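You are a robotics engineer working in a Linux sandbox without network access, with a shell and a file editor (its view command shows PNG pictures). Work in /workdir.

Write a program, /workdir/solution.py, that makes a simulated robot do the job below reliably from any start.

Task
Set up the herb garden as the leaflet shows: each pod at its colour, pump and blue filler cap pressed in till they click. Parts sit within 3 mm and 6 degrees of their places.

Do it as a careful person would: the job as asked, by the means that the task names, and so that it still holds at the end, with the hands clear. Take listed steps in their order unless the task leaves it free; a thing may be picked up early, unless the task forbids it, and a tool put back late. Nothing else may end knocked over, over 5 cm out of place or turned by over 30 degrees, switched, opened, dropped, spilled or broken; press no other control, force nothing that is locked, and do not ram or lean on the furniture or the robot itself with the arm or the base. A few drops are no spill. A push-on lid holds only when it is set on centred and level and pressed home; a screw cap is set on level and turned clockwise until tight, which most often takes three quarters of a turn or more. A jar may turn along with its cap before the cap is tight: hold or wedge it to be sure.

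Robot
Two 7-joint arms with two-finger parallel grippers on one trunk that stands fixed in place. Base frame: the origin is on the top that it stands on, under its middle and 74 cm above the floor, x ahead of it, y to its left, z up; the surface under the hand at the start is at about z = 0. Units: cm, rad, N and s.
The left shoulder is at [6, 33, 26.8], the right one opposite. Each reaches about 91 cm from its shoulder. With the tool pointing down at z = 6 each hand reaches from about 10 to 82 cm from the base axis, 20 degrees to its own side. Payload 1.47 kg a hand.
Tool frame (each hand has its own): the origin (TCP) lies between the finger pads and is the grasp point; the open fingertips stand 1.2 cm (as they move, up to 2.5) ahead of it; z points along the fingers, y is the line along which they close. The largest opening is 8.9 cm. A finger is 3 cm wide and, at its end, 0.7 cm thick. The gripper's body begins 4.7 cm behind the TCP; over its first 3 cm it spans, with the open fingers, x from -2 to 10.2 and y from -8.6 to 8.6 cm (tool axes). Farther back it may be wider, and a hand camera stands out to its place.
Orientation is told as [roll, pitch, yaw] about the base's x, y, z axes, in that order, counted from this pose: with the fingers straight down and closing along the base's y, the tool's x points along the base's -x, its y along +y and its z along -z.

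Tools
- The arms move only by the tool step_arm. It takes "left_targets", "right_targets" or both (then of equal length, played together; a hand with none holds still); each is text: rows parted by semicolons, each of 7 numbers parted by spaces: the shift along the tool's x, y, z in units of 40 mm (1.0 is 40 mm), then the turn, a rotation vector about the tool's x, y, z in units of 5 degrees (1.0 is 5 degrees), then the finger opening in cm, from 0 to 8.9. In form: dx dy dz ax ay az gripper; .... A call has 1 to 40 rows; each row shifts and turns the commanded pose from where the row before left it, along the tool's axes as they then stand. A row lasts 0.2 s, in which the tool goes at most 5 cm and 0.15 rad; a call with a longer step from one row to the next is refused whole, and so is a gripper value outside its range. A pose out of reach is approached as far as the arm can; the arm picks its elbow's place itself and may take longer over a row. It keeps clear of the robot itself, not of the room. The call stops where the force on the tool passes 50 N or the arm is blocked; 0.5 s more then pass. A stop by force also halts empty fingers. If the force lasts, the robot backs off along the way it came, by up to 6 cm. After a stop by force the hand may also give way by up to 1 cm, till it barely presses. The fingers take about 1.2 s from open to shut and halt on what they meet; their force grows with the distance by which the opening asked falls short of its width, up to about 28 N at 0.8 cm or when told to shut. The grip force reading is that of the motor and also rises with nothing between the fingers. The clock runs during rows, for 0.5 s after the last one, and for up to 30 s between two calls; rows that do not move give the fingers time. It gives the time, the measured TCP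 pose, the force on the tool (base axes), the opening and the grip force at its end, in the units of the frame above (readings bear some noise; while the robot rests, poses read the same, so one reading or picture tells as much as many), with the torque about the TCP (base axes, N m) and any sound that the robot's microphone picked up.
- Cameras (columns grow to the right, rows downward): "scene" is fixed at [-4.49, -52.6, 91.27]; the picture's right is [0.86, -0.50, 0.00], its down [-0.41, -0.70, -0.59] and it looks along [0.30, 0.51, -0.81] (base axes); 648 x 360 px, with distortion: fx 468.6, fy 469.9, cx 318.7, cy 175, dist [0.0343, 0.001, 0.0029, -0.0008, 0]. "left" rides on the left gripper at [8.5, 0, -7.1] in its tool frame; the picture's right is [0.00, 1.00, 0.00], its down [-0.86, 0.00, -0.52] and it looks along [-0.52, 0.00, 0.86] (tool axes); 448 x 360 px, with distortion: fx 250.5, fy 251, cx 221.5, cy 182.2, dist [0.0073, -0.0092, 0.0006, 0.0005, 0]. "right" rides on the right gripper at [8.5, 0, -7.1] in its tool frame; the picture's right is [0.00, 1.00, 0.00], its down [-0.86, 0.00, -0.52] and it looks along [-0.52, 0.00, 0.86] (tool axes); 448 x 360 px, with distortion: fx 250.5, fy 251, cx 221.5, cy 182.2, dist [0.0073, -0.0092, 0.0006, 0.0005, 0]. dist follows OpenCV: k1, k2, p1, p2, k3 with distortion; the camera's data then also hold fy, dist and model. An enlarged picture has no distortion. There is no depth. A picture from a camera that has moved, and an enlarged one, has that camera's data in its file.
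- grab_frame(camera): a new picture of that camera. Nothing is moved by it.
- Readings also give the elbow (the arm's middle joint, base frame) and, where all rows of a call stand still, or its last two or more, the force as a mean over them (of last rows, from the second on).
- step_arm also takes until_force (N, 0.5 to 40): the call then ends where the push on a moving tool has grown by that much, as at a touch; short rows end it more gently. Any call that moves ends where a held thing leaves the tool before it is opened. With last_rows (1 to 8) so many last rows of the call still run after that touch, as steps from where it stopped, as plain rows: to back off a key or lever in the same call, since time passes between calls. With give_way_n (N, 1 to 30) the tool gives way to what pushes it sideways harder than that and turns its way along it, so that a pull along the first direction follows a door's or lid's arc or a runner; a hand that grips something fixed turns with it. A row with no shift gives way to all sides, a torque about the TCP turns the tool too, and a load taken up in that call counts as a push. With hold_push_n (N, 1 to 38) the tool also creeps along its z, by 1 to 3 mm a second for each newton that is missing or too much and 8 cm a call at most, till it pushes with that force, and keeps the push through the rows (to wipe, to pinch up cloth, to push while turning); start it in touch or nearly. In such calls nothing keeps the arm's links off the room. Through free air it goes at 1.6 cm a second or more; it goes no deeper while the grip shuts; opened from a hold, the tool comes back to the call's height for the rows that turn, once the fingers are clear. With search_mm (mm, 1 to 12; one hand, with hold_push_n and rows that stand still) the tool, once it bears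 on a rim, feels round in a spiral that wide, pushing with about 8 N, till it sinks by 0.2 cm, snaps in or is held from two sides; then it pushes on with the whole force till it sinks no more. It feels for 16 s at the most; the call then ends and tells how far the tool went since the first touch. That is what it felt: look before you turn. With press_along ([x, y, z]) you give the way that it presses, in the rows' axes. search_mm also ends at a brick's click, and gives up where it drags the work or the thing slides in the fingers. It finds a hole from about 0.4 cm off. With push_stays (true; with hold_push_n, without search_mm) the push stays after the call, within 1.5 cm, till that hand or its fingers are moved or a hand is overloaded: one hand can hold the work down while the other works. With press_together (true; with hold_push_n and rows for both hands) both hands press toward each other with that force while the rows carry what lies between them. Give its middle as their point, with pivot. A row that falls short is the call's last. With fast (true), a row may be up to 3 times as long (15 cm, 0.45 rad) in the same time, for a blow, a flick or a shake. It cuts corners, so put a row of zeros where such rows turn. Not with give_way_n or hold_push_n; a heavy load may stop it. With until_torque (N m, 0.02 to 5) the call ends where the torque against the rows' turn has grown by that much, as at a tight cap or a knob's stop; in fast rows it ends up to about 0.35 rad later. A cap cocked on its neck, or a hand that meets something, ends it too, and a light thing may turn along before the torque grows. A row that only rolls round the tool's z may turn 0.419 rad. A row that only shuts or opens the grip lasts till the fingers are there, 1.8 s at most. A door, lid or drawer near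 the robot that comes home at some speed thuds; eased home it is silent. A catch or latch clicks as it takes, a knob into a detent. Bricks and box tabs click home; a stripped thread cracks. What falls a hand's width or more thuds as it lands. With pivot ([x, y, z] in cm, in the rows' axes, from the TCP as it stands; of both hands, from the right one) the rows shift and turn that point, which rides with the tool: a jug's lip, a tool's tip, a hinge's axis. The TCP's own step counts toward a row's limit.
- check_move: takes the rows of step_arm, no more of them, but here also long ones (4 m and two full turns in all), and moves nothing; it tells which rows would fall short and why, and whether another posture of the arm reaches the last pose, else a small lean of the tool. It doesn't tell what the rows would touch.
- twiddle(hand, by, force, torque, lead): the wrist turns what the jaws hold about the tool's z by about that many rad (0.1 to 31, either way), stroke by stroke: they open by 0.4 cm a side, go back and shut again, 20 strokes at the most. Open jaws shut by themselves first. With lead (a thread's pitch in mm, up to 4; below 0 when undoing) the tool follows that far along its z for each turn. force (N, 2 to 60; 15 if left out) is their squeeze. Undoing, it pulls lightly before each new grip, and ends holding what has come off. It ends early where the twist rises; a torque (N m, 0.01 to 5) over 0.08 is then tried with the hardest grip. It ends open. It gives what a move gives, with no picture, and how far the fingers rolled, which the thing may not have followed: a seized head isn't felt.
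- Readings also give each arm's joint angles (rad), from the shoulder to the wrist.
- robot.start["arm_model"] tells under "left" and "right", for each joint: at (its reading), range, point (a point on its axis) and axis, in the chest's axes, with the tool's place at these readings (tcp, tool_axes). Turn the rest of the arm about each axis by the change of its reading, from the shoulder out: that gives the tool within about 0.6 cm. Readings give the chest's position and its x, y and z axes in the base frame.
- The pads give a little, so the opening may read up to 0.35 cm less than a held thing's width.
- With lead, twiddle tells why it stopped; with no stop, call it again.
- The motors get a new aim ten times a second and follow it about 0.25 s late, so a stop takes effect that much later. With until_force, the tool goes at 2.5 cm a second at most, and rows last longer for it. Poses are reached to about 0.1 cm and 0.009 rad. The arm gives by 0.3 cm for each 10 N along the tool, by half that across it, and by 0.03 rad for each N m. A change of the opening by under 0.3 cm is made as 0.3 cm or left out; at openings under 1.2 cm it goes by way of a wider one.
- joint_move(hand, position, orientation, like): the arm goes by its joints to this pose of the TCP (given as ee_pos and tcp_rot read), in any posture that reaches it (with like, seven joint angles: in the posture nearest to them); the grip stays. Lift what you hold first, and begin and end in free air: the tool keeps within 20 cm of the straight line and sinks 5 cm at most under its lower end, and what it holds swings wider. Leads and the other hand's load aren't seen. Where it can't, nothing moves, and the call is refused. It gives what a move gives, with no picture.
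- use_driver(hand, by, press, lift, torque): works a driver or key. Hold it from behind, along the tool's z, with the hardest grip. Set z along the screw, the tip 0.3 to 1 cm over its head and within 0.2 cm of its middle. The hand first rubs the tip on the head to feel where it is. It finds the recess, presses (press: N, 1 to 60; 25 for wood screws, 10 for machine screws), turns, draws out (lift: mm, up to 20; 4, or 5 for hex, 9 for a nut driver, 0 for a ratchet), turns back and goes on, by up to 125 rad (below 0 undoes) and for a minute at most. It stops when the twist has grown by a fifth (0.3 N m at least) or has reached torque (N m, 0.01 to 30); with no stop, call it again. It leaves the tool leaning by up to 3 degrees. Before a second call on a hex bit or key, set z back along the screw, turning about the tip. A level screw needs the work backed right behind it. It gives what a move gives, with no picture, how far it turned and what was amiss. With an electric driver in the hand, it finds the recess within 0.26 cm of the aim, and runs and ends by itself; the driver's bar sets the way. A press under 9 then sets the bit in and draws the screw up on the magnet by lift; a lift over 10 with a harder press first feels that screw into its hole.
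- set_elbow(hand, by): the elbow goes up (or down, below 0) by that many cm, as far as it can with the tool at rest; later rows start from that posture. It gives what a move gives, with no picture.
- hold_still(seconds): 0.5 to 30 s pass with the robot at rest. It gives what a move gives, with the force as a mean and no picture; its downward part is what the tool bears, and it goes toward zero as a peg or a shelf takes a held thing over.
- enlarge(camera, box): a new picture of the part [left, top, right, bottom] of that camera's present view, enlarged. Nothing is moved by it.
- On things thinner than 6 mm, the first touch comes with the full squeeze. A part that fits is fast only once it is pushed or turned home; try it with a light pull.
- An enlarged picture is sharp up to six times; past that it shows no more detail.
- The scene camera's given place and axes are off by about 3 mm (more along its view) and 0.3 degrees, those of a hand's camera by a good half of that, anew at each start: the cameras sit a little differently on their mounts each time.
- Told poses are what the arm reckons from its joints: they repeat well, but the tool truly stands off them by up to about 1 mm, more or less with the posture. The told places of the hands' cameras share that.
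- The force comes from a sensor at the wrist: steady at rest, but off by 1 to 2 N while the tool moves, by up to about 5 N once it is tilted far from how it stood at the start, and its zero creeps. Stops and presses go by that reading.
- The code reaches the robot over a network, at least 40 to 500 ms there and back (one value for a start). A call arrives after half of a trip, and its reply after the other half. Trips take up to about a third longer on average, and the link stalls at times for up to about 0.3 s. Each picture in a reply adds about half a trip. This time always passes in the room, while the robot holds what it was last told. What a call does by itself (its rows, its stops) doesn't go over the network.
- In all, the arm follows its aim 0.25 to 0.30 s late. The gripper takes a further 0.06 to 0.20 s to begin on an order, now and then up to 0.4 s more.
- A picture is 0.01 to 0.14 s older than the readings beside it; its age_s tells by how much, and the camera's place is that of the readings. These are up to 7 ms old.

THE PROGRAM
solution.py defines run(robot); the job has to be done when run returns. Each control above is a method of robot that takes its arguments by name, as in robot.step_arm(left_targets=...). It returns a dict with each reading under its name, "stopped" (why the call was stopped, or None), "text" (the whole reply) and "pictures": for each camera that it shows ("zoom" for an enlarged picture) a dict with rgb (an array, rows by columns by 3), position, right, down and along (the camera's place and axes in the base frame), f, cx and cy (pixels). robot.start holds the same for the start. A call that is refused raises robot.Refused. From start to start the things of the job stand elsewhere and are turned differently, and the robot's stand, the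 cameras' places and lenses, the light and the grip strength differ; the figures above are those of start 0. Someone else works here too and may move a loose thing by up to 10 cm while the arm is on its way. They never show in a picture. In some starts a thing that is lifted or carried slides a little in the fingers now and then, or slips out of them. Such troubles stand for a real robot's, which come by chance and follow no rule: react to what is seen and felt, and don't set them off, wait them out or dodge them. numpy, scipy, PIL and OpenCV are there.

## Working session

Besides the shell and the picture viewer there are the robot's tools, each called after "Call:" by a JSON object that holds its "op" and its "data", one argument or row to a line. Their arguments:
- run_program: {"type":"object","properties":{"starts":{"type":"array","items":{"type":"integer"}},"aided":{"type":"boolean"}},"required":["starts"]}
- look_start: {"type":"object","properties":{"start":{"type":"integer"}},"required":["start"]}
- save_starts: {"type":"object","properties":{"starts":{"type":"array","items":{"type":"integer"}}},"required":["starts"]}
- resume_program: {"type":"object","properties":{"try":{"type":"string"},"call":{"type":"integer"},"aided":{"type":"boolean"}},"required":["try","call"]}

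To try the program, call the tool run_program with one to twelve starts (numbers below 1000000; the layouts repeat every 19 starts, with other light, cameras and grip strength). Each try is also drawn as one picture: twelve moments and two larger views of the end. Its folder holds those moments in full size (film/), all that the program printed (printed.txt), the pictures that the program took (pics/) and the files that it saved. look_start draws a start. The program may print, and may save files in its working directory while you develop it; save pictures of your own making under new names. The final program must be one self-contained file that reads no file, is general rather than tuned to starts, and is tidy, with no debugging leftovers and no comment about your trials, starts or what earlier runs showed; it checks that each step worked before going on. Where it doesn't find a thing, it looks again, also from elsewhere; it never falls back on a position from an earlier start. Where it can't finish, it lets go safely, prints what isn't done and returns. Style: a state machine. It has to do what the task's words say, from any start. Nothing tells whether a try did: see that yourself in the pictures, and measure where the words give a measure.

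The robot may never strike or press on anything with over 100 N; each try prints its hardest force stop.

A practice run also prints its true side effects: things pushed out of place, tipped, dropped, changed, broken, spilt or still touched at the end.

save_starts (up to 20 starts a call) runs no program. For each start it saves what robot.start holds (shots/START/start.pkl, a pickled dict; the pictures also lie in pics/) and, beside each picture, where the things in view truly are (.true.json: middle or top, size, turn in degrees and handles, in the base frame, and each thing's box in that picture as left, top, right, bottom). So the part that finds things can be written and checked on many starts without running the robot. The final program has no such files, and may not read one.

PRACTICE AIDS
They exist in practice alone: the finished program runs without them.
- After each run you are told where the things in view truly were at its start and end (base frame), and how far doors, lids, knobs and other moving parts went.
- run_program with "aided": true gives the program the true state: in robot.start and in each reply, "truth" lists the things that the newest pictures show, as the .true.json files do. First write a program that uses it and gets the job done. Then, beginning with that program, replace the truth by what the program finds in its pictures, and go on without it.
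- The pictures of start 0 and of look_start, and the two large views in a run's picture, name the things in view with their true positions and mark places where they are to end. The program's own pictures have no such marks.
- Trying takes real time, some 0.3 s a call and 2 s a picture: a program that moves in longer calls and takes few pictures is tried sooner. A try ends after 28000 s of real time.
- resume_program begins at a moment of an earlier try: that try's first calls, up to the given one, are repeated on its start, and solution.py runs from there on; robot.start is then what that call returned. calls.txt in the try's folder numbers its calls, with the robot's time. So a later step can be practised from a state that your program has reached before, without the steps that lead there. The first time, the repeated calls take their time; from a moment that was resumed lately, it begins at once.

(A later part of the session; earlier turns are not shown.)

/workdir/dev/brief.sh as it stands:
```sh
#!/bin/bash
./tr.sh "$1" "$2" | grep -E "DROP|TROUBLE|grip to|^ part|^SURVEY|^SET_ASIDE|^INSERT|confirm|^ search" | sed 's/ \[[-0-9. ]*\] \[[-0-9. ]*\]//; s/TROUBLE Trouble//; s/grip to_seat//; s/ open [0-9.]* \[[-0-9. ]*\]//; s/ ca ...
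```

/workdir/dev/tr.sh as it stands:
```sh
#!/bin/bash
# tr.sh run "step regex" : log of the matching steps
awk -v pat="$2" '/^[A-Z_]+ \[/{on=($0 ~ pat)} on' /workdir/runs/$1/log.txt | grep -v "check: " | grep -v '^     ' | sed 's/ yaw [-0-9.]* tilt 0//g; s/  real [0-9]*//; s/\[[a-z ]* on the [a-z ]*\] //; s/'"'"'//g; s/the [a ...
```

```bash
cd /workdir/dev; cat src/g_job.py
```

```text
# ---------------------------------------------------------------- the job

MOST_FAILURES = 16
TRIES_PER_GRIP = 3
OFFERS = ((-0.07, 0), (-0.22, 0), (-0.07, 0.15), (-0.07, -0.15), (0.08, 0))
CLICK_FORCES = (14, 21, 27, 33, 38)
FIRST_LOOKS = (("right", 28, -24, -0.5), ("left", 33, 34, 0.5), ("left", 36, 4, 0.0))
MORE_LOOKS = (("right", 36, -6, -1.2), ("left", 38, 44, 1.4), ("right", 32, -38, -1.4), ("right", 22, -18, 2.5),
              ("left", 24, 22, -2.5), ("left", 50, 28, 2.0), ("right", 50, -28, -2.0))


class GardenMoved(Trouble):
    """The tank is not where it was last seen."""


class State(enum.Enum):
    SURVEY, CHOOSE, INSPECT, APPROACH, PICK, AIM, ALIGN, INSERT, PRESS, CHECK, SET_ASIDE, RECOVER, FINISH, END = range(14)


class Step:
    """A line of the leaflet: one of the parts goes to its seat on the base."""

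    def __init__(self, parts, base, seat, depth, drops=(0.0,), snug=False, top=0.0, clicks=False, aside=(0, 0, 0),
                 play=0.0, sag=np.eye(4)):
        """depth: how far the part goes in. drops: from how high it may be let go. snug: it takes a second look from
        close by to get it in. top: the height at which it is pressed home, if it has to be. aside: where it is held,
        off its seat, for the camera to see the base. play: by how much (rad) it can rock. sag: how it settles."""
        self.parts, self.base, self.seat, self.depth, self.drops = parts, base, seat, depth, drops
        self.snug, self.top, self.clicks, self.aside, self.play, self.sag = snug, top, clicks, np.array(aside), play, sag
        self.name, self.part, self.failures = f"{parts[0].name} on the {base.name}", parts[0], 0
        self.jammed = self.pressed = self.done = False

    def goal(self):
        return upright(carry(self.base.pose, self.seat), split(self.base.pose[:3, :3])[0])

    def mouth(self):
        """The part of the base by which the aim is taken."""
        return carry(self.goal(), grid((-2.5, 2.5), (-2.5, 2.5), self.depth) - 0.7 * self.aside)

    def targets(self):
        count = self.part.turns or 24
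        return [Target(self.goal() @ upright(UP * drop, k * 2 * np.pi / count), 2 * drop)
                for k in range(count) for drop in self.drops]

    def errors(self, pose):
        """How far a pose of the part is from the seat: sideways, upward, and in its angle."""
        off = inverse(self.goal()) @ pose
        yaw = wrap(split(off[:3, :3])[0] * self.part.turns) / max(self.part.turns, 1)
        x, y, z = carry(off, self.part.middle * UP) - self.part.middle * UP
        return np.hypot(x, y), z, np.hypot(tilt_of(off), yaw)

    def seats(self, pose):
        sideways, height, angle = self.errors(pose @ inverse(self.sag))
        return sideways < 0.3 + 12 * self.play and abs(height) < 0.4 and angle < 0.1


def leaflet_steps(world):
    tank, deck = world.tank, world.deck
    return [Step([world.pump], tank, SEAT, 0.8, snug=True, top=PUMP_TOP, clicks=True),
            Step([deck], tank, (0, 0, TANK_TOP), 0.7, snug=True, aside=(0, -9, 0)),
            *(Step([pod], deck, (*hole, DECK_TOP - BASKET), BASKET, (0, 0.3, 0.6)) for pod, hole in zip(world.pods, HOLES.values())),
            *(Step(world.cones, pod, (0, 0, 0.4), 3.9, (0.7, 1.0, 1.3)) for pod in world.pods),
            *(Step(world.domes, pod, (0, 0, FLANGE_TOP), 1.35, (0, 0.3)) for pod in world.pods),
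            Step([world.cap], deck, (*FILLER, DECK_TOP - PLUG), PLUG, snug=True, top=CAP_TOP, clicks=True),
            Step([world.post], tank, (0, SOCKET_Y, TANK_TOP - TENON), TENON, snug=True, play=0.02),
            Step([world.hood], world.post, (0, 0, POST_LENGTH - TENON), TENON, snug=True, top=HOOD_TOP, play=0.02,
                 sag=frame([0, -0.3, 0], turn([0.07, 0, 0])))]


class Job:
    """The state machine. Each state is a method that checks its own work and names the next state."""

    def __init__(self, robot):
        self.robot = robot
        self.world = World([np.array(robot.start["arm_model"][side]["point"][0]) for side in ("left", "right")])
        self.hands = {side: Hand(robot, side, self.world) for side in ("left", "right")}
        self.hand = self.hands["right"]
        self.steps = leaflet_steps(self.world)
        self.step = self.steps[0]
        self.views, self.to_seat, self.tries = [], False, 0
        self.trouble = self.grip = self.placing = None

    def run(self):
        state = State.SURVEY
        while state is not State.END:
            try:
                state = getattr(self, state.name.lower())()
            except (Trouble, self.robot.Refused) as trouble:
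                print(f"{self.step.name}: {trouble}")
                self.trouble = trouble
                self.step.failures += 1
                if state is State.FINISH:
                    state = State.END
                else:
                    state = State.RECOVER if self.step.failures < 2 * MOST_FAILURES else State.FINISH
        undone = [step.name for step in self.steps if not step.done]
        print("Not done: " + "; ".join(undone) if undone else "The herb garden is set up.")

    def use(self, side):
        """Work with the hand on this side; the other one gets out of the way."""
        if self.hands[side] is not self.hand:
            self.hand.park()
            self.hand = self.hands[side]
        return self.hand

    def look_out(self, side, x, y, yaw):
        hand = self.use(side)
        hand.look_at(np.array([x, y, 0.0]), 48, yaw)
        return hand.eye.wide_view()

    def survey(self):
        """Find what is missing: first near where it was, then all over the table, then from further places."""
        world, part, views = self.world, self.step.part, []
        wanted = [world.tank, part] if world.overviews else world.things
        rounds = [FIRST_LOOKS, *([look] for look in MORE_LOOKS)]
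        if part.lost_at:
            rounds.insert(0, [(self.hand.side, *part.lost_at[-1][:2], None)])
        for looks in rounds:
            views += [self.look_out(*look) for look in looks]
            world.take_stock(views[-len(looks):])
            if all(thing.pose is not None for thing in wanted):
                return State.CHOOSE
        world.find_missing(views, LIKELY)
        if world.tank.pose is None or part.pose is None:
            part.failures += 1
            raise Trouble("it is nowhere to be seen")
        return State.CHOOSE

    def choose(self):
        """Take up the first line of the leaflet that is not done."""
        step = next((step for step in self.steps if not step.done), None)
        if step is None or step.failures >= MOST_FAILURES:
            return State.FINISH
        if step is not self.step:
            for hand in self.hands.values():
                hand.failed_at, hand.clicked = [], False
        self.step = step
        step.part = min((part for part in step.parts if not part.placed), key=lambda part: part.failures)
        if step.part.pose is None or self.world.tank.pose is None:
            return State.SURVEY
        self.use("left" if step.part.centre()[1] > 0 else "right")
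        return State.INSPECT

    def inspect(self):
        """Look closely at the part from above and, if it does not stand upright, also at a slant."""
        hand, world, step, part = self.hand, self.world, self.step, self.step.part
        hand.look_at(part.centre(), 18 + 1.4 * part.radius, but=part)
        self.views = [hand.eye.close_view(part.box(), 2.5)]
        jammed, step.jammed = step.jammed, False
        if not jammed and step.errors(part.pose)[0] < 1.5 and self.sits(self.views[0]):
            return State.CHOOSE if step.done else State.PRESS
        self.make_sure(world.find(part, self.views))
        if tilt_of(part.pose) > 0.15:
            hand.look_at(part.centre(), 18 + 1.4 * part.radius, slant=0.54, but=part)
            self.views.append(hand.eye.close_view(part.box(), 2.5))
            self.make_sure(world.find(part, self.views))
        return State.APPROACH

    def make_sure(self, seen):
        if not seen:
            self.hand.failed_at.append(self.hand.pose)
            self.step.part.lose()
            raise Trouble("it is not where it was")

    def plan(self):
        """Choose the hand and the grip: straight for the seat if that can be done, else by way of a free place."""
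        step, part = self.step, self.step.part
        sides = [side for side, hand in self.hands.items() if np.linalg.norm(part.centre() - hand.base) < 75]
        sides.sort(key=lambda side: side != self.hand.side)
        for tilt, side in itertools.product((None, UPRIGHT, LYING, INVERTED), sides):
            self.to_seat = tilt is None
            targets = step.targets() if self.to_seat else self.hands[side].rests_for(part, tilt)
            grips = [*grips_on(part), *(rough_grips_on(part) if tilt else ())]
            if self.to_seat and step.clicks:
                grips = [grip for grip in grips if -grip.pose[2, 2] > np.cos(0.35)]
            choices = self.hands[side].good_grips(part, grips, targets)
            self.grip = choices and self.use(side).reachable_grip(part, choices)
            if self.grip:
                return
        part.failures += 1
        raise Stuck("neither hand can get at it")

    def approach(self):
        """Hover over the part and make sure of its place from this second side."""
        world, part = self.world, self.step.part
        self.plan()
        hand, planned = self.hand, part.pose
        hand.make_room(planned @ self.grip.pose, self.grip.width)
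        hand.travel(drawn_back(planned @ self.grip.pose))
        self.views.append(hand.eye.close_view(part.box(), 1.5))
        self.make_sure(world.confirm(part, self.views))
        if not part.turns:
            part.pose = part.turned(part.pose, turn_between(planned[:3, 2], part.pose[:3, 2]) @ planned[:3, :3] @ part.pose[:3, :3].T)
        distance, angle = apart(planned, part.pose)
        for shorter in (0, 0.15, 0.3) if distance < 0.8 and angle < 0.2 else ():
            grip = self.grip._replace(pose=drawn_back(self.grip.pose, shorter))
            if shorter < part.hold[1] and hand.make_room(part.pose @ grip.pose, grip.width):
                self.grip = grip
                return State.PICK
        if len(self.views) > 4:
            raise Trouble("there is no room for the fingers")
        return State.APPROACH

    def pick(self):
        hand, part = self.hand, self.step.part
        pose = part.pose @ self.grip.pose
        part.picked_at.append(part.pose)
        hand.failed_at.append(pose)
        hand.go([drawn_back(pose)])
        hand.feel_way(pose)
        hand.take(part, self.grip)
        hand.failed_at.pop()
        part.upset, self.tries = True, 0
        hand.go([shifted(hand.pose, 3 * UP)], 1.0)
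        return State.AIM if self.to_seat else State.SET_ASIDE

    def aim(self):
        """Hold the part over its seat and see both at once."""
        hand, world, step, part = self.hand, self.world, self.step, self.step.part
        self.tries += 1
        target = hand.plan_target(step.targets())
        if target is None or self.tries > TRIES_PER_GRIP:
            return State.SET_ASIDE
        held = lifted(target.pose @ frame(step.aside), part.shape.skin, max(CRUISE, step.goal()[2, 3] + step.depth + 4))
        hand.travel(held @ hand.grip.pose @ frame([-1.5, 0, 0]))
        anchor = world.garden()[1]
        if not world.follow_garden(hand.eye.close_view(anchor.box(), 1.0), anchor):
            raise GardenMoved("the garden is not where it was")
        if not hand.measure_grip(hand.eye.close_view(part.box(), 1.0)):
            raise Trouble("it does not sit in the fingers as it should")
        target = hand.plan_target(step.targets())
        if target is None:
            return State.SET_ASIDE
        self.placing = inverse(step.goal()) @ target.pose
        release = self.release()
        hand.go(hand.swing(hand.pose, frame([*release[:2, 3], hand.pose[2, 3]], release[:3, :3])))
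        return State.ALIGN if step.snug else State.INSERT

    def release(self):
        return self.step.goal() @ self.placing @ self.hand.grip.pose

    def align(self):
        """See the part and its seat once more, from just above it."""
        hand, step = self.hand, self.step
        hand.feel_way(shifted(self.release(), UP * (step.depth + 1.8) + 0.2 * step.goal()[:3, :3] @ step.aside))
        view = hand.eye.close_view(np.vstack([carry(step.part.pose, step.part.hold[0] + circle(2, 0, 4)), step.mouth()]), 1.0)
        hand.measure_grip(view)
        self.world.adjust_garden(view, step.base)
        return State.INSERT

    def insert(self):
        """Lower the part until it bears; if that is on the rim, try beside it and feel for the way in. Press home what clicks."""
        hand, step, part, drop = self.hand, self.step, self.step.part, self.placing[2, 3]
        slack = drop + 0.25 + 0.2 * step.depth
        for offset in OFFERS:
            release = shifted(self.release(), hand.pose[:3, :2] @ offset * [1, 1, 0])
            hand.feel_way(shifted(release, UP * (step.depth - drop + 0.7)))
            hand.follow([shifted(release, -0.4 * UP * (drop < 0.1))], 0.3, until_force=TOUCH)
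            if hand.clicked or step.errors(part.pose)[1] < max(slack, step.depth - 0.5):
                break
        if step.errors(part.pose)[1] > slack:
            hand.push(10, search_mm=4 + 150 * step.play)
        if step.errors(part.pose)[1] > slack and not hand.clicked:
            raise Trouble("it does not go in")
        if step.clicks and not hand.clicked:
            hand.push(*CLICK_FORCES[:-1])
        dragged = levelled(part.pose) @ inverse(step.goal() @ self.placing)
        self.world.move_garden(step.base, dragged @ step.base.pose if step.snug else step.base.pose)
        part.pose = step.goal()
        hand.let_go()
        return State.PRESS if step.top and not step.clicks else State.CHECK

    def sits(self, view):
        step = self.step
        clicked = step.clicks and any(hand.clicked for hand in self.hands.values())
        self.world.adjust_garden(view, self.world.garden()[1])
        pose = self.world.find_seated(step.part, step.goal() @ step.sag, view)
        if not clicked and (pose is None or not step.seats(pose)):
            return False
        step.part.pose, step.part.upset = step.goal(), False
        step.part.placed = step.done = clicked or step.pressed or not step.top
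        return True

    def check(self):
        """See that the part sits at its place."""
        step, part = self.step, self.step.part
        if not self.sits(self.hand.eye.close_view(part.box(), 1.5)):
            raise Trouble("it does not sit right")
        return State.CHOOSE if step.done else State.PRESS

    def press(self):
        """Press the part home with the fingertips."""
        hand, step, part = self.hand, self.step, self.step.part
        obstacles, top = self.world.obstacles(part), carry(step.goal(), UP * step.top)
        poses = [frame(top, tool_axes(yaw)) @ frame([0, 0, -finger_tip(1.3)]) for yaw in np.arange(24) * np.pi / 12]
        poses = cheapest_first(poses, hand.strain, lambda pose: crowding(obstacles, carry(pose, hand_skin(1.3))), 8)
        pose = next((pose for _, pose in poses if hand.reaches([*hand.way_to(pose), pose])), None)
        step.jammed = True
        if pose is None:
            raise Trouble("the fingers cannot get at it to press it")
        hand.set_opening(1.3)
        hand.travel(drawn_back(pose))
        hand.feel_way(drawn_back(pose, 1.5))
        hand.follow([drawn_back(pose, -0.5)], 0.3, until_force=TOUCH)
        if hand.pose[2, 3] < pose[2, 3] + 0.4 + 0.25 * step.depth:
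            hand.push(*CLICK_FORCES[:None if step.clicks else 1])
        step.pressed = hand.clicked if step.clicks else abs(hand.pose[2, 3] - pose[2, 3]) < 0.27
        step.jammed = not step.pressed
        hand.go([drawn_back(pose)], 1.0)
        if step.jammed:
            raise Trouble("it does not go home")
        return State.CHECK

    def set_aside(self):
        """Stand the part on a free place, or else put it back, so that it can be gripped anew."""
        hand, part = self.hand, self.step.part
        targets = (hand.plan_target(hand.rests_for(part, tilt)) for tilt in (UPRIGHT, LYING, INVERTED))
        target = next(filter(None, targets), Target(part.picked_at[-1], 0))
        hand.travel(shifted(target.pose @ hand.grip.pose, 5 * UP))
        hand.measure_grip(hand.eye.close_view(part.box(), 1.0))
        release = target.pose @ hand.grip.pose
        hand.follow([shifted(release, 4 * UP), shifted(release, -0.4 * UP)], 0.4, until_force=TOUCH)
        if hand.pose[2, 3] > release[2, 3] + 1.5:
            raise Trouble("something is in the way where it was to be set down")
        hand.let_go()
        self.step.failures += 1
        return State.CHOOSE

    def recover(self):
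        """Get the hand clear after a trouble, and take up the work from what is known."""
        step, hand = self.step, self.use(next((side for side, hand in self.hands.items() if hand.load), self.hand.side))
        if isinstance(self.trouble, Slipped):
            hand.load.lose()
            hand.load = None
        if not hand.load and hand.opening < hand.gap - 0.2:
            hand.set_opening(hand.gap + 0.6)
        if lifted(hand.pose, hand.skin(hand.load, hand.grip), CRUISE)[2, 3] > hand.pose[2, 3] + 1 or step.base is self.world.post:
            hand.follow([shifted(hand.pose, 4 * UP) if hand.load else drawn_back(hand.pose)], 1.0)
        if isinstance(self.trouble, Stuck):
            hand.unwind(anyway=True)
        if isinstance(self.trouble, GardenMoved):
            other = self.use("left" if hand.side == "right" else "right")
            other.look_at(self.world.tank.centre(), 42, but=self.world.tank)
            self.world.find_garden(other.eye.wide_view())
            self.use(hand.side)
        if hand.load:
            return State.AIM if self.to_seat and step.failures < MOST_FAILURES else State.SET_ASIDE
        return State.CHOOSE

    def finish(self):
        """Leave the hand empty and clear of the work."""
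        hand = self.hand
        if hand.load:
            hand.follow([shifted(hand.pose, -UP * hand.pose[2, 3])], 0.4, until_force=TOUCH)
            hand.let_go()
        hand.park()
        return State.END


def run(robot):
    Job(robot).run()
```

```bash
cd /workdir/dev; ./brief.sh 029_start113 "yellow"; cat /workdir/runs/029_start113/printed.txt; ls /workdir/runs | tail -30; df -h /workdir
```

```text
 search v30 yellow pod 1.17|part [ 39.86 -30.44 1. ] y0.5 t0.0 |confirm v31 yellow pod True merit 0.80 |part [ 39.87 -30.45 0.92] y0.5 t0.0 |True pitch 0 lean 0 twist 1.13 w 4.0 cost 0.0|!! TROUBLE Slipped the yellow pod slipped out of the fingers|SURVEY right 170|search v32 yellow pod 0.41|search v33 yellow pod 0.41|search v34 yellow pod 0.43|part [ 35.16 -21.7 -0.5 ] y3.6 t9.0 |confirm v35 yellow pod False merit 0.12 |!!  it is not where it was|SURVEY right 186|search v36 yellow pod 0.39|search v37 yellow pod 0.43|search v38 yellow pod 0.53|part [ 32.69 -20.94 4.62] y154.8 t129.9 |confirm v39 yellow pod True merit 0.62 |part [ 32.74 -20.86 4.65] y150.9 t131.6 |False pitch 105 lean 30 twist -0.45 w 4.0 cost 5.3|SET_ASIDE right 205|search v41 yellow pod 0.87|search v42 yellow pod 0.92|part [39.34 -5.06 1.16] y22.7 t74.0 |confirm v43 yellow pod True merit 0.51 |part [39.33 -5.05 1.02] y22.7 t71.8 |True pitch 30 lean 42 twist 1.67 w 4.0 cost 0.4|INSERT right 231|search v62 cone 1.04|part [ 31.6 -19.15 1.32] y-2.8 t0.0 |confirm v63 cone False merit 0.15 |!!  it is not where it was|SURVEY right 316|search v64 cone 0.69|search v65 cone 1.03|part [ 31.6 -19.21 1.11] y0.0 t0.0 |confirm v66 cone False merit 0.16 |!!  it is not where it was|SURVEY right 329|search v67 cone 0.33|search v68 cone 1.04|part [ 31.61 -19.24 0.96] y0.0 t0.0 |confirm v69 cone True merit 0.45 |part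 [ 31.68 -19.3 1.01] y0.0 t0.0 |True pitch 0 lean 0 twist -0.95 w 2.3 cost 0.0|INSERT right 351|search v91 dome 0.93|part [ 21.58 -28.35 0.58] y56.6 t0.0 |confirm v92 dome True merit 0.55 |part [ 21.58 -28.38 0.7 ] y56.6 t0.0 |True pitch 15 lean 15 twist 0.17 w 4.0 cost 0.1|INSERT right 453|
yellow pod on the deck: the yellow pod slipped out of the fingers
yellow pod on the deck: it is not where it was
cone on the yellow pod: it is not where it was
cone on the yellow pod: it is not where it was
The herb garden is set up.
022_start46
022_start49
023_start48
023_start51
023_start52
023_start53
024_start50
024_start54
024_start55
024_start56
025_start57
025_start58
025_start60
025_start62
026_start100
026_start101
026_start102
026_start103
027_start104
027_start105
027_start106
027_start107
028_start108
028_start109
028_start110
028_start111
029_start112
029_start113
029_start114
029_start115
Filesystem      Size  Used Avail Use% Mounted on
/dev/vda        252G  3.8G   78G   5% /
```

```bash
cd /workdir/dev; cat src/e_things.py
```

```text
# ---------------------------------------------------------------- the things and where they are

SURE = 0.3
LIKELY = 0.17
UPRIGHT, LYING, INVERTED = 0.0, np.pi / 2, np.pi

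Target = collections.namedtuple("Target", "pose cost")


class Thing:
    """Something on the table: how it looks, how it may rest, and where it was last seen."""

    def __init__(self, name, shape, cues, rests=(), falls=(), turns=1, perch=0.0, hold=None):
        """cues: colours, with the sizes of their spots. rests, falls: the tilts (degrees about x and y) at which
        it may be found as laid out and after a fall. turns: in how many ways it looks alike, 0 if it is round.
        perch: about how high it is propped up. hold: the middle of the pads' contact, how far the fingertips
        reach past that, and its widths along y and x."""
        self.name, self.shape, self.cues, self.turns, self.perch, self.hold = name, shape, cues, turns, perch, hold
        self.rests, self.falls = ([Rotation.from_euler("xy", angles, degrees=True).as_matrix() for angles in group]
                                  for group in ([(0, 0), *rests], falls))
        self.middle = (shape.skin.min(0) + shape.skin.max(0)) / 2
        self.radius = np.linalg.norm(shape.skin - self.middle, axis=1).max()
        self.pose, self.picked_at, self.lost_at, self.failures = None, [], [], 0
        self.placed = self.upset = False

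    def lose(self):
        self.lost_at.append(self.centre())
        self.pose, self.upset = None, True

    def centre(self):
        return carry(self.pose, self.middle)

    def box(self):
        return carry(self.pose, corners(self.shape.skin))

    def attitudes(self):
        """The ways it may be turned at rest: a list of them for each tilt."""
        count = int(2 * np.pi * self.radius / max(1.2 * self.shape.step, 0.8))
        for rest in self.rests + self.falls * self.upset:
            alike = 1 if abs(rest[2, 2]) < 0.999 else self.turns or count
            yield [turn(UP * yaw) @ rest for yaw in np.arange(0, count / alike) * 2 * np.pi / count]

    def resting(self, axes, view, pixel, floor):
        """The pose in which it rests on the floor with its upper part at the pixel."""
        levels = (self.shape.skin - self.middle) @ axes[2]
        z = floor + self.perch - levels.min()
        middle = view.point_at(pixel, z + 0.6 * levels.max())
        return frame([*middle[:2], z] - axes @ self.middle, axes)

    def turned(self, pose, axes):
        """The pose, turned about the thing's middle."""
        middle = carry(pose, self.middle)
        return frame(middle, axes) @ shifted(pose, -middle)

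    def usualness(self, pose):
        """1 for an upright pose; less for a tilted one, and least if the thing cannot rest so."""
        oddness = min(abs(tilt_of(pose) - tilt_of(rest)) for rest in self.rests + self.falls)
        return np.interp(oddness, (0.3, 0.6), (1, 0.7)) * np.interp(tilt_of(pose), (0.1, 0.3, 2, 3), (1, 0.93, 0.93, 0.8))

    def alternatives(self, pose):
        """The pose, and the other attitudes in its place that may be mistaken for it."""
        if self.turns:
            return [pose, pose @ upright((0, 0, 0), np.pi / 2)][:self.turns]
        return [pose, *(self.turned(pose, axes @ pose[:3, :3].T) for axes in itertools.chain(*self.attitudes()))]

    def doubt(self, level=False):
        """How far a fit may take it from a rough pose."""
        lean = 0.001 if level or not self.perch else max(0.2 / max(self.radius - 3, 1), 0.1 * self.upset)
        return 0.5, 0.5, 0.5 if self.perch else 0.002, lean, lean, 0.15

    def merit(self, pose, views):
        """How well the views bear out the thing at this pose, from 0 to 1."""
        edges, colours = rate(self.shape, pose, views)
        alike = np.concatenate([colour_around(self.shape, pose, view, next(iter(self.cues))) for view in views])
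        ribs = 1.4 * ribs_agree(self.shape, pose, views) if self.shape.ribs else 1
        return edges * ribs * (0.3 + 0.7 * colours) * (1 - 0.6 * alike.sum() / max(len(alike), 1))

    def fit(self, poses, views):
        """The best of the fits from the poses, with its merit."""
        spreads = (0.6, 0.3, 0.15, 0.07) if self.radius > 10 else (0.3, 0.15, 0.07)
        fits = [refine(self.shape, pose, views, self.doubt(), spreads=spreads) for pose in poses]
        return best((self.merit(pose, views) * self.usualness(pose), pose) for pose in fits)

    def settle(self, pose, views, propped):
        """Take the closest fit near the pose; what leans a little stands upright unless something props it up."""
        _, pose = self.fit(self.alternatives(pose), views)
        pose = refine(self.shape, pose, views, self.doubt(), spreads=(0.1, 0.06, 0.04))
        if tilt_of(pose) < (0.3 if propped else 1.1) / self.radius:
            pose = self.turned(pose, turn_between(pose[:3, 2], UP))
            pose = refine(self.shape, pose, views, self.doubt(level=True), spreads=(0.1, 0.06, 0.04))
        self.pose = pose

    def candidates(self, view, pixels, floor):
        """Poses in which it may be resting at the pixels, the likeliest first."""
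        found = []
        for pixel, attitudes in itertools.product(pixels, self.attitudes()):
            poses = [self.resting(axes, view, pixel, floor) for axes in attitudes]
            poses = match(self.shape, poses, view, 0.9 * self.radius, 4 if self.upset and self.radius < 6 else 2)
            if self.radius > 6:
                swings = [turn(UP * shift / self.radius) for shift in np.arange(-1.5, 1.6, 0.5)]
                poses = [match(self.shape, [self.turned(pose, swing) for swing in swings], view, 3, 1)[0]
                         for pose in [*poses, poses[0] @ upright((0, 0, 0), np.pi)]]
            found.append(self.fit(poses, [view]))
        return [pose for _, pose in sorted(found, key=lambda pair: -pair[0])]


def best(pairs):
    return max(pairs, key=lambda pair: pair[0], default=(0, None))


def on_table(points):
    return (points[..., 0] > 2) & (points[..., 0] < 75) & (np.abs(points[..., 1]) < 68)


def spots(view, colour, size, z):
    """Pixels where the colour stands out over about size cm in free places at height z, the clearest first."""
    small = view.reduced(size / 8 * view.focal / (view.eye[2] - z))
    like = small.colour(colour).copy()
    rows, columns = np.nonzero(like > 0.05)
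    points = small.point_at(np.c_[columns, rows], z)
    like[rows, columns] *= on_table(points) & view.shows(points)
    like = cv2.GaussianBlur(like, (0, 0), 2.5) - 0.9 * cv2.GaussianBlur(like, (0, 0), 7)
    rows, columns = np.nonzero((like >= cv2.dilate(like, np.ones((7, 7)))) & (like > 0.05))
    order = np.argsort(-like[rows, columns])[:4 if size > 6 else 5]
    return view.project(small.point_at(np.c_[columns, rows][order], z))[0]


def leaflet_poses(views):
    """The leaflet faces the robot from behind the work: white above its lower edge, table before and beside it."""
    sheet = carry(LEAFLET_LEAN, grid(np.linspace(-20, 20, 11), (0.5, 8.8), 0))
    around = np.vstack([grid(-1, np.linspace(-20, 20, 11), 0), carry(LEAFLET_LEAN, grid((-22, 22), (1, 4, 7, 10), 0))])
    places, found = grid(np.arange(36, 72, 0.7), np.arange(-36, 36, 1.0), 0), []
    for yaw in np.arange(-0.5, 0.5, 0.04):
        score = 0
        for view in views:
            for points, sign in ((sheet, 1), (around, -1)):
                pixels, _ = view.project(places[:, None] + points @ turn(UP * yaw).T)
                score = score + sign * sample(view.colour("white"), pixels).mean(1)
        found.append((score.max(), upright(places[score.argmax()], yaw)))
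    return [pose for _, pose in sorted(found, key=lambda pair: -pair[0])[:5]]


class World:
    """Everything on the table, as far as it has been seen."""

    def __init__(self, bases):
        self.stand = stand_shape(bases)
        self.table = Shape(50).box((-50, 150), span(150), (-10, 0))
        self.leaflet = Thing("leaflet", leaflet_shape(), {"white": 0})
        self.tank = Thing("tank", tank_shape(), {"white": 14})
        self.pod_board = Thing("pod board", pod_board_shape(), {"board": 0})
        self.lamp_board = Thing("lamp board", lamp_board_shape(), {"board": 0})
        leaning = np.vstack([circle(20, 0, 8), circle(42, 0, 4)])[:, :2]
        self.deck = Thing("deck", deck_shape(), {"grey": 12}, [], leaning, 1, 1.0, ((0, HANDLE_Y, 1.7), 0.8, (1.2,)))
        self.hood = Thing("hood", hood_shape(), {"white": 9}, [], leaning, 1, 1.2, ((0, 0, 2.3), 0.45, (2.2,)))
        self.post = Thing("post", post_shape(), {"grey": 4}, [], [(90, 0), (0, 90), (55, 0), (0, 55), (20, 0), (0, 20)], 2, 0.6,
                          ((0, 0, 9.8), 1.2, (1.8, 2.8)))
        self.pump = Thing("pump", pump_shape(), {"grey": 4.5, "blue": 1.2}, [(90, 0), (76, 0), (104, 0), (90, 14), (90, -14)],
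                          [(0, 90)], 2, 0.6, ((0, 0, 2.6), 0.6, (2.8, 4.0)))
        self.cap = Thing("cap", cap_shape(), {"blue": 2.8}, [(45, 0), (90, 0)], [(180, 0)], 0, 0.5, ((0, 0, 1.35), 0.45, (2.8,)))
        self.pods = [Thing(colour + " pod", pod_shape(colour), {colour: 4}, [], [(72, 0), (180, 0)], 0, 0.7,
                           ((0, 0, 3.3), 0.3, (4.0,))) for colour in HOLES]
        self.cones = [Thing("cone", cone_shape(), {"peat": 2.6}, [], [(85, 0), (180, 0)], 0, 0.7, ((0, 0, 3.8), 0.5, (2.3,)))
                      for _ in HOLES]
        self.domes = [Thing("dome", dome_shape(), {"glass": 4}, [(17, 0)], [(90, 0), (180, 0)], 0, 0.6, ((0, 0, 1.3), 0.6, (3.95,)))
                      for _ in HOLES]
        self.things = [self.tank, self.leaflet, self.deck, self.hood, self.lamp_board, *self.pods, self.pod_board,
                       self.cap, self.pump, self.post, *self.cones, *self.domes]
        self.tank.placed = True
        self.overviews = []

    def around(self, *but):
        """All known solids but those of the given things."""
        shape = Shape().fill(self.stand)
        for thing in self.things:
            if thing.pose is not None and thing not in but:
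                shape.fill(thing.shape, thing.pose)
        return shape

    def obstacles(self, *but):
        return self.around(*but).fill(self.table)

    def block(self, views, *but):
        others = self.around(*but)
        for view in views:
            view.blockers = Shape().fill(others).fill(view.hand)

    def hints(self, thing, views):
        """Where a thing is to be expected from those that it holds or is held by."""
        if thing is self.leaflet:
            _, pose = thing.fit(leaflet_poses(views), views)
            return [pose @ frame([0, slide, 0]) for slide in range(-20, 21)]
        if thing is self.post and self.lamp_board.pose is not None:
            return [self.lamp_board.pose @ frame(POST_HOLDER)]
        if thing is self.lamp_board:
            return [upright(carry(part.pose, offset) * [1, 1, 0], split(part.pose[:3, :3])[0])
                    for part, offset in ((self.hood, HOOD_TO_BOARD), (self.deck, DECK_TO_BOARD)) if part.pose is not None]
        if thing is self.pod_board:
            pairs = [(x, pod.centre()) for x, pod in zip(POD_HOLDERS, self.pods) if pod.pose is not None]
            return [upright(a * [1, 1, 0], np.arctan2(*(b - a)[1::-1])) @ frame([-x, -POD_ROW, 0])
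                    for (x, a), (_, b) in itertools.combinations(pairs, 2)]
        return []

    def plausible(self, thing, pose, views):
        """How far to trust a find: it has to be well in view, to rest on something and to take no other's room."""
        shown = min(1.0, max(share_shown(thing.shape, pose, view) for view in views) / 0.6) ** 2
        if thing.pose is None and sum(np.linalg.norm((carry(pose, thing.middle) - place)[:2]) < 2 for place in thing.lost_at) > 1:
            shown *= 0.5
        if thing.hold is None or thing.placed:
            return shown if thing is not self.leaflet else 1.0
        foot = np.array([[*carry(pose, thing.middle)[:2], carry(pose, thing.shape.skin)[:, 2].min()]])
        support = 1.0 if -1.0 < foot[0, 2] < 2.0 else 0.8 if len(self.around(thing).distances(foot, 0.45 * thing.radius)) else 0.4
        core = thing.middle + np.outer(np.linspace(-0.4, 0.4, 25), UP * np.ptp(thing.shape.skin[:, 2]))
        others = self.around(thing, self.pod_board, self.lamp_board, *self.pods * (thing in self.cones + self.domes))
        crowded = len(others.distances(carry(pose, core), -0.1))
        return shown * (0.4 if crowded else support)

    def search(self, thing, views, floors=(0.0,), hints=(), ignore=()):
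        """The likeliest pose of the thing in the views, with its merit."""
        self.block(views, thing, *ignore)
        hints = [*hints, *self.hints(thing, views)]
        hints += [match(thing.shape, [pose], view, 1.5, 1)[0] for pose in hints[:1] for view in views]
        found = [thing.fit(hints, views)] if hints else []
        for view, floor in itertools.product(views, floors):
            self.block([view], thing, self.pod_board, *ignore)
            pixels = [pixel for colour, size in thing.cues.items() if size
                      for pixel in spots(view, colour, size, floor + thing.perch + 1.5)]
            if floor > 2 and not thing.placed:
                pixels = [pixel for pixel in pixels if len(self.around(thing).distances(view.point_at(pixel, floor)[None], thing.radius))]
            self.block([view], thing, *ignore)
            found += [thing.fit([pose], views) for pose in thing.candidates(view, pixels, floor)[:3]]

        def trust(pose):
            expected = any(np.linalg.norm(carry(pose - hint, thing.middle)[:2]) < 1.5 for hint in hints)
            return self.plausible(thing, pose, views) * (3 if not any(thing.cues.values()) else 1.3 if expected else 1)

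        return best((score * trust(pose), pose) for score, pose in found)

    def floors(self, thing):
        """The heights, beyond its usual perch, at which to look for a thing."""
        return (-thing.perch, 0.1, TANK_TOP) if thing.upset else (0.0,)

    def missing(self):
        return [thing for thing in self.things if thing.pose is None]

    def find_missing(self, views, least):
        for thing in self.missing():
            score, pose = self.search(thing, views, self.floors(thing))
            if score > least:
                thing.pose = pose

    def take_stock(self, views):
        """Forget the loose things that the wide views show to be gone, and find those that are missing."""
        self.overviews = self.overviews[-2:] + views if len(views) > 1 else self.overviews + views
        for thing in self.things:
            if thing.pose is not None and thing.hold and not thing.placed:
                self.block(views, thing)
                clear = [view for view in views if share_shown(thing.shape, thing.pose, view) > 0.8]
                if clear and thing.fit([thing.pose], clear)[0] < LIKELY:
                    thing.lose()
        self.find_missing(views, SURE)

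    def free_rests(self, thing, tilt, base):
        """Poses in which the thing can rest at this tilt on the bare table within easy reach of an arm's base."""
        places, around = grid(np.arange(14, 56, 2.0), np.arange(-44, 57, 2.0), 0), self.around(thing)
        room = heights(around.planes, places + 0.3 * UP).max(0).min(0)
        bare, open_ground = (np.max([sample(view.colour("table"), view.project(places[:, None] + circle(radius, 0, 12))[0])
                                     for view in self.overviews], 0).mean(1) for radius in (3, 9))
        costs = ((np.linalg.norm(places - base, axis=1) - 36) / 16) ** 2 + np.abs(places[:, 1]) / 50 + 4 / np.maximum(room, 0.1)
        tried = sum(np.linalg.norm(places - pose[:3, 3], axis=1) < 8 for pose in thing.picked_at[:-1])
        costs = np.where((room > 4) & (bare > 0.6), costs + 2 * (1 - open_ground) + tried, np.inf)
        targets, rests = [], [turn(axis * tilt) for axis in circle(1, 0, 4 if tilt == LYING else 1)]
        for _ in range(8):
            place, cost = places[costs.argmin()], costs.min()
            costs[np.linalg.norm(places - place, axis=1) < 7] = np.inf
            for rest, yaw in itertools.product(rests, np.arange(12) * np.pi / 6):
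                axes = levelled(self.tank.pose)[:3, :3] @ turn(UP * yaw) @ rest
                pose = frame(place - axes @ thing.middle * [1, 1, 0] - UP * (thing.shape.skin @ axes[2]).min(), axes)
                if cost < np.inf and not len(around.distances(carry(pose, thing.shape.skin), 1.0)):
                    targets.append(Target(pose, cost + 0.2 * abs(wrap(yaw)) * (thing.turns == 1)))
        return targets

    def props_up(self, thing, pose):
        """Whether something beside the thing's middle stands higher than the ground under it."""
        *middle, top = carry(pose, thing.middle)
        planes = self.around(thing).planes
        under, beside = ([heights(planes, circle(radius, z, 24, middle)).max(0).min(0) < 0 for z in np.arange(0.4, top, 0.7)]
                         for radius in (0.3, 0.85 * thing.radius))
        return any(outer.any() and not inner.all() for inner, outer in zip(under, beside))

    def settle(self, thing, pose, views):
        self.block(views, thing)
        thing.settle(pose, views, thing.radius > 10 or self.props_up(thing, pose))

    def find(self, thing, views):
        """Find the thing anywhere in close views; tell whether it is there."""
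        score, pose = self.search(thing, views, self.floors(thing), [thing.pose])
        if score > SURE:
            self.settle(thing, pose, views)
        return score > SURE

    def confirm(self, thing, views):
        """Fit the thing to all the views if the newest shows it where it was taken to be; tell whether it does."""
        self.block(views, thing)
        _, pose = thing.fit([thing.pose, *match(thing.shape, [thing.pose], views[-1], 1.0, 1)], views[-1:])
        self.settle(thing, thing.fit([thing.pose, pose], views)[1], views)
        first, newest = (thing.merit(refine(thing.shape, thing.pose, [view], (0.1, 0.1, 0.1, 0.002, 0.002, 0.002)), [view])
                         for view in (views[0], views[-1]))
        return newest > max(0.8 * SURE, 0.4 * first)

    def find_seated(self, thing, seat, view):
        """How the thing stands at its seat, or None if the view does not show it there."""
        self.block([view], thing)
        pose = refine(thing.shape, seat, [view], (0.2, 0.2, 0.05, 0.02, 0.02, 0.05))
        rival, _ = thing.fit(thing.alternatives(shifted(seat, 0.5 * UP)), [view])
        return pose if thing.merit(pose, [view]) > max(LIKELY, 0.75 * rival) else None

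    def garden(self):
        """The tank with what has been put on it, and the one of these things by which it is best seen."""
        return [thing for thing in self.things if thing.placed], self.deck if self.deck.placed else self.tank

    def move_garden(self, anchor, pose):
        motion = upright([*pose[:2, 3], anchor.pose[2, 3]], split(pose[:3, :3])[0]) @ inverse(levelled(anchor.pose))
        for thing in self.garden()[0]:
            thing.pose = motion @ thing.pose

    def follow_garden(self, view, anchor):
        """Correct the garden's place by the edges of one of its things; tell whether the view bears it out."""
        self.block([view], anchor)
        starts = [anchor.pose, *(match(anchor.shape, [anchor.pose], view, reach, 1)[0] for reach in (1.5, 10))]
        fits = [refine(anchor.shape, pose, [view], (0.3, 0.3, 0.002, 0.001, 0.001, 0.02)) for pose in starts]
        score, pose = best((rate(anchor.shape, pose, [view])[0] * weight, pose) for pose, weight in zip(fits, (0.75, 0.68, 0.6)))
        if score > SURE:
            self.move_garden(anchor, pose)
        return score > SURE

    def adjust_garden(self, view, anchor):
        """Correct the garden's place a little, by as much of one of its things as a narrow view shows."""
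        self.block([view], anchor)
        fits = [refine(anchor.shape, shifted(anchor.pose, shift), [view], (0.15, 0.15, 0.002, 0.001, 0.001, 0.004),
                       spreads=(0.15, 0.1, 0.06, 0.04, 0.03)) for shift in (0, *circle(0.3, 0, 4))]
        score, pose = best((rate(anchor.shape, pose, [view])[0] * (1 - 0.3 * apart(pose, anchor.pose)[0]), pose) for pose in fits)
        if score > SURE:
            self.move_garden(anchor, pose)

    def find_garden(self, view):
        """Find the garden anywhere in the view; tell whether it is there."""
        things, anchor = self.garden()
        score, pose = self.search(anchor, [view], [anchor.pose[2, 3] - anchor.perch - 0.7 * (anchor is self.deck)],
                                  [anchor.pose], things)
        if score > LIKELY:
            self.move_garden(anchor, pose)
        return score > LIKELY and self.follow_garden(view, anchor)
```

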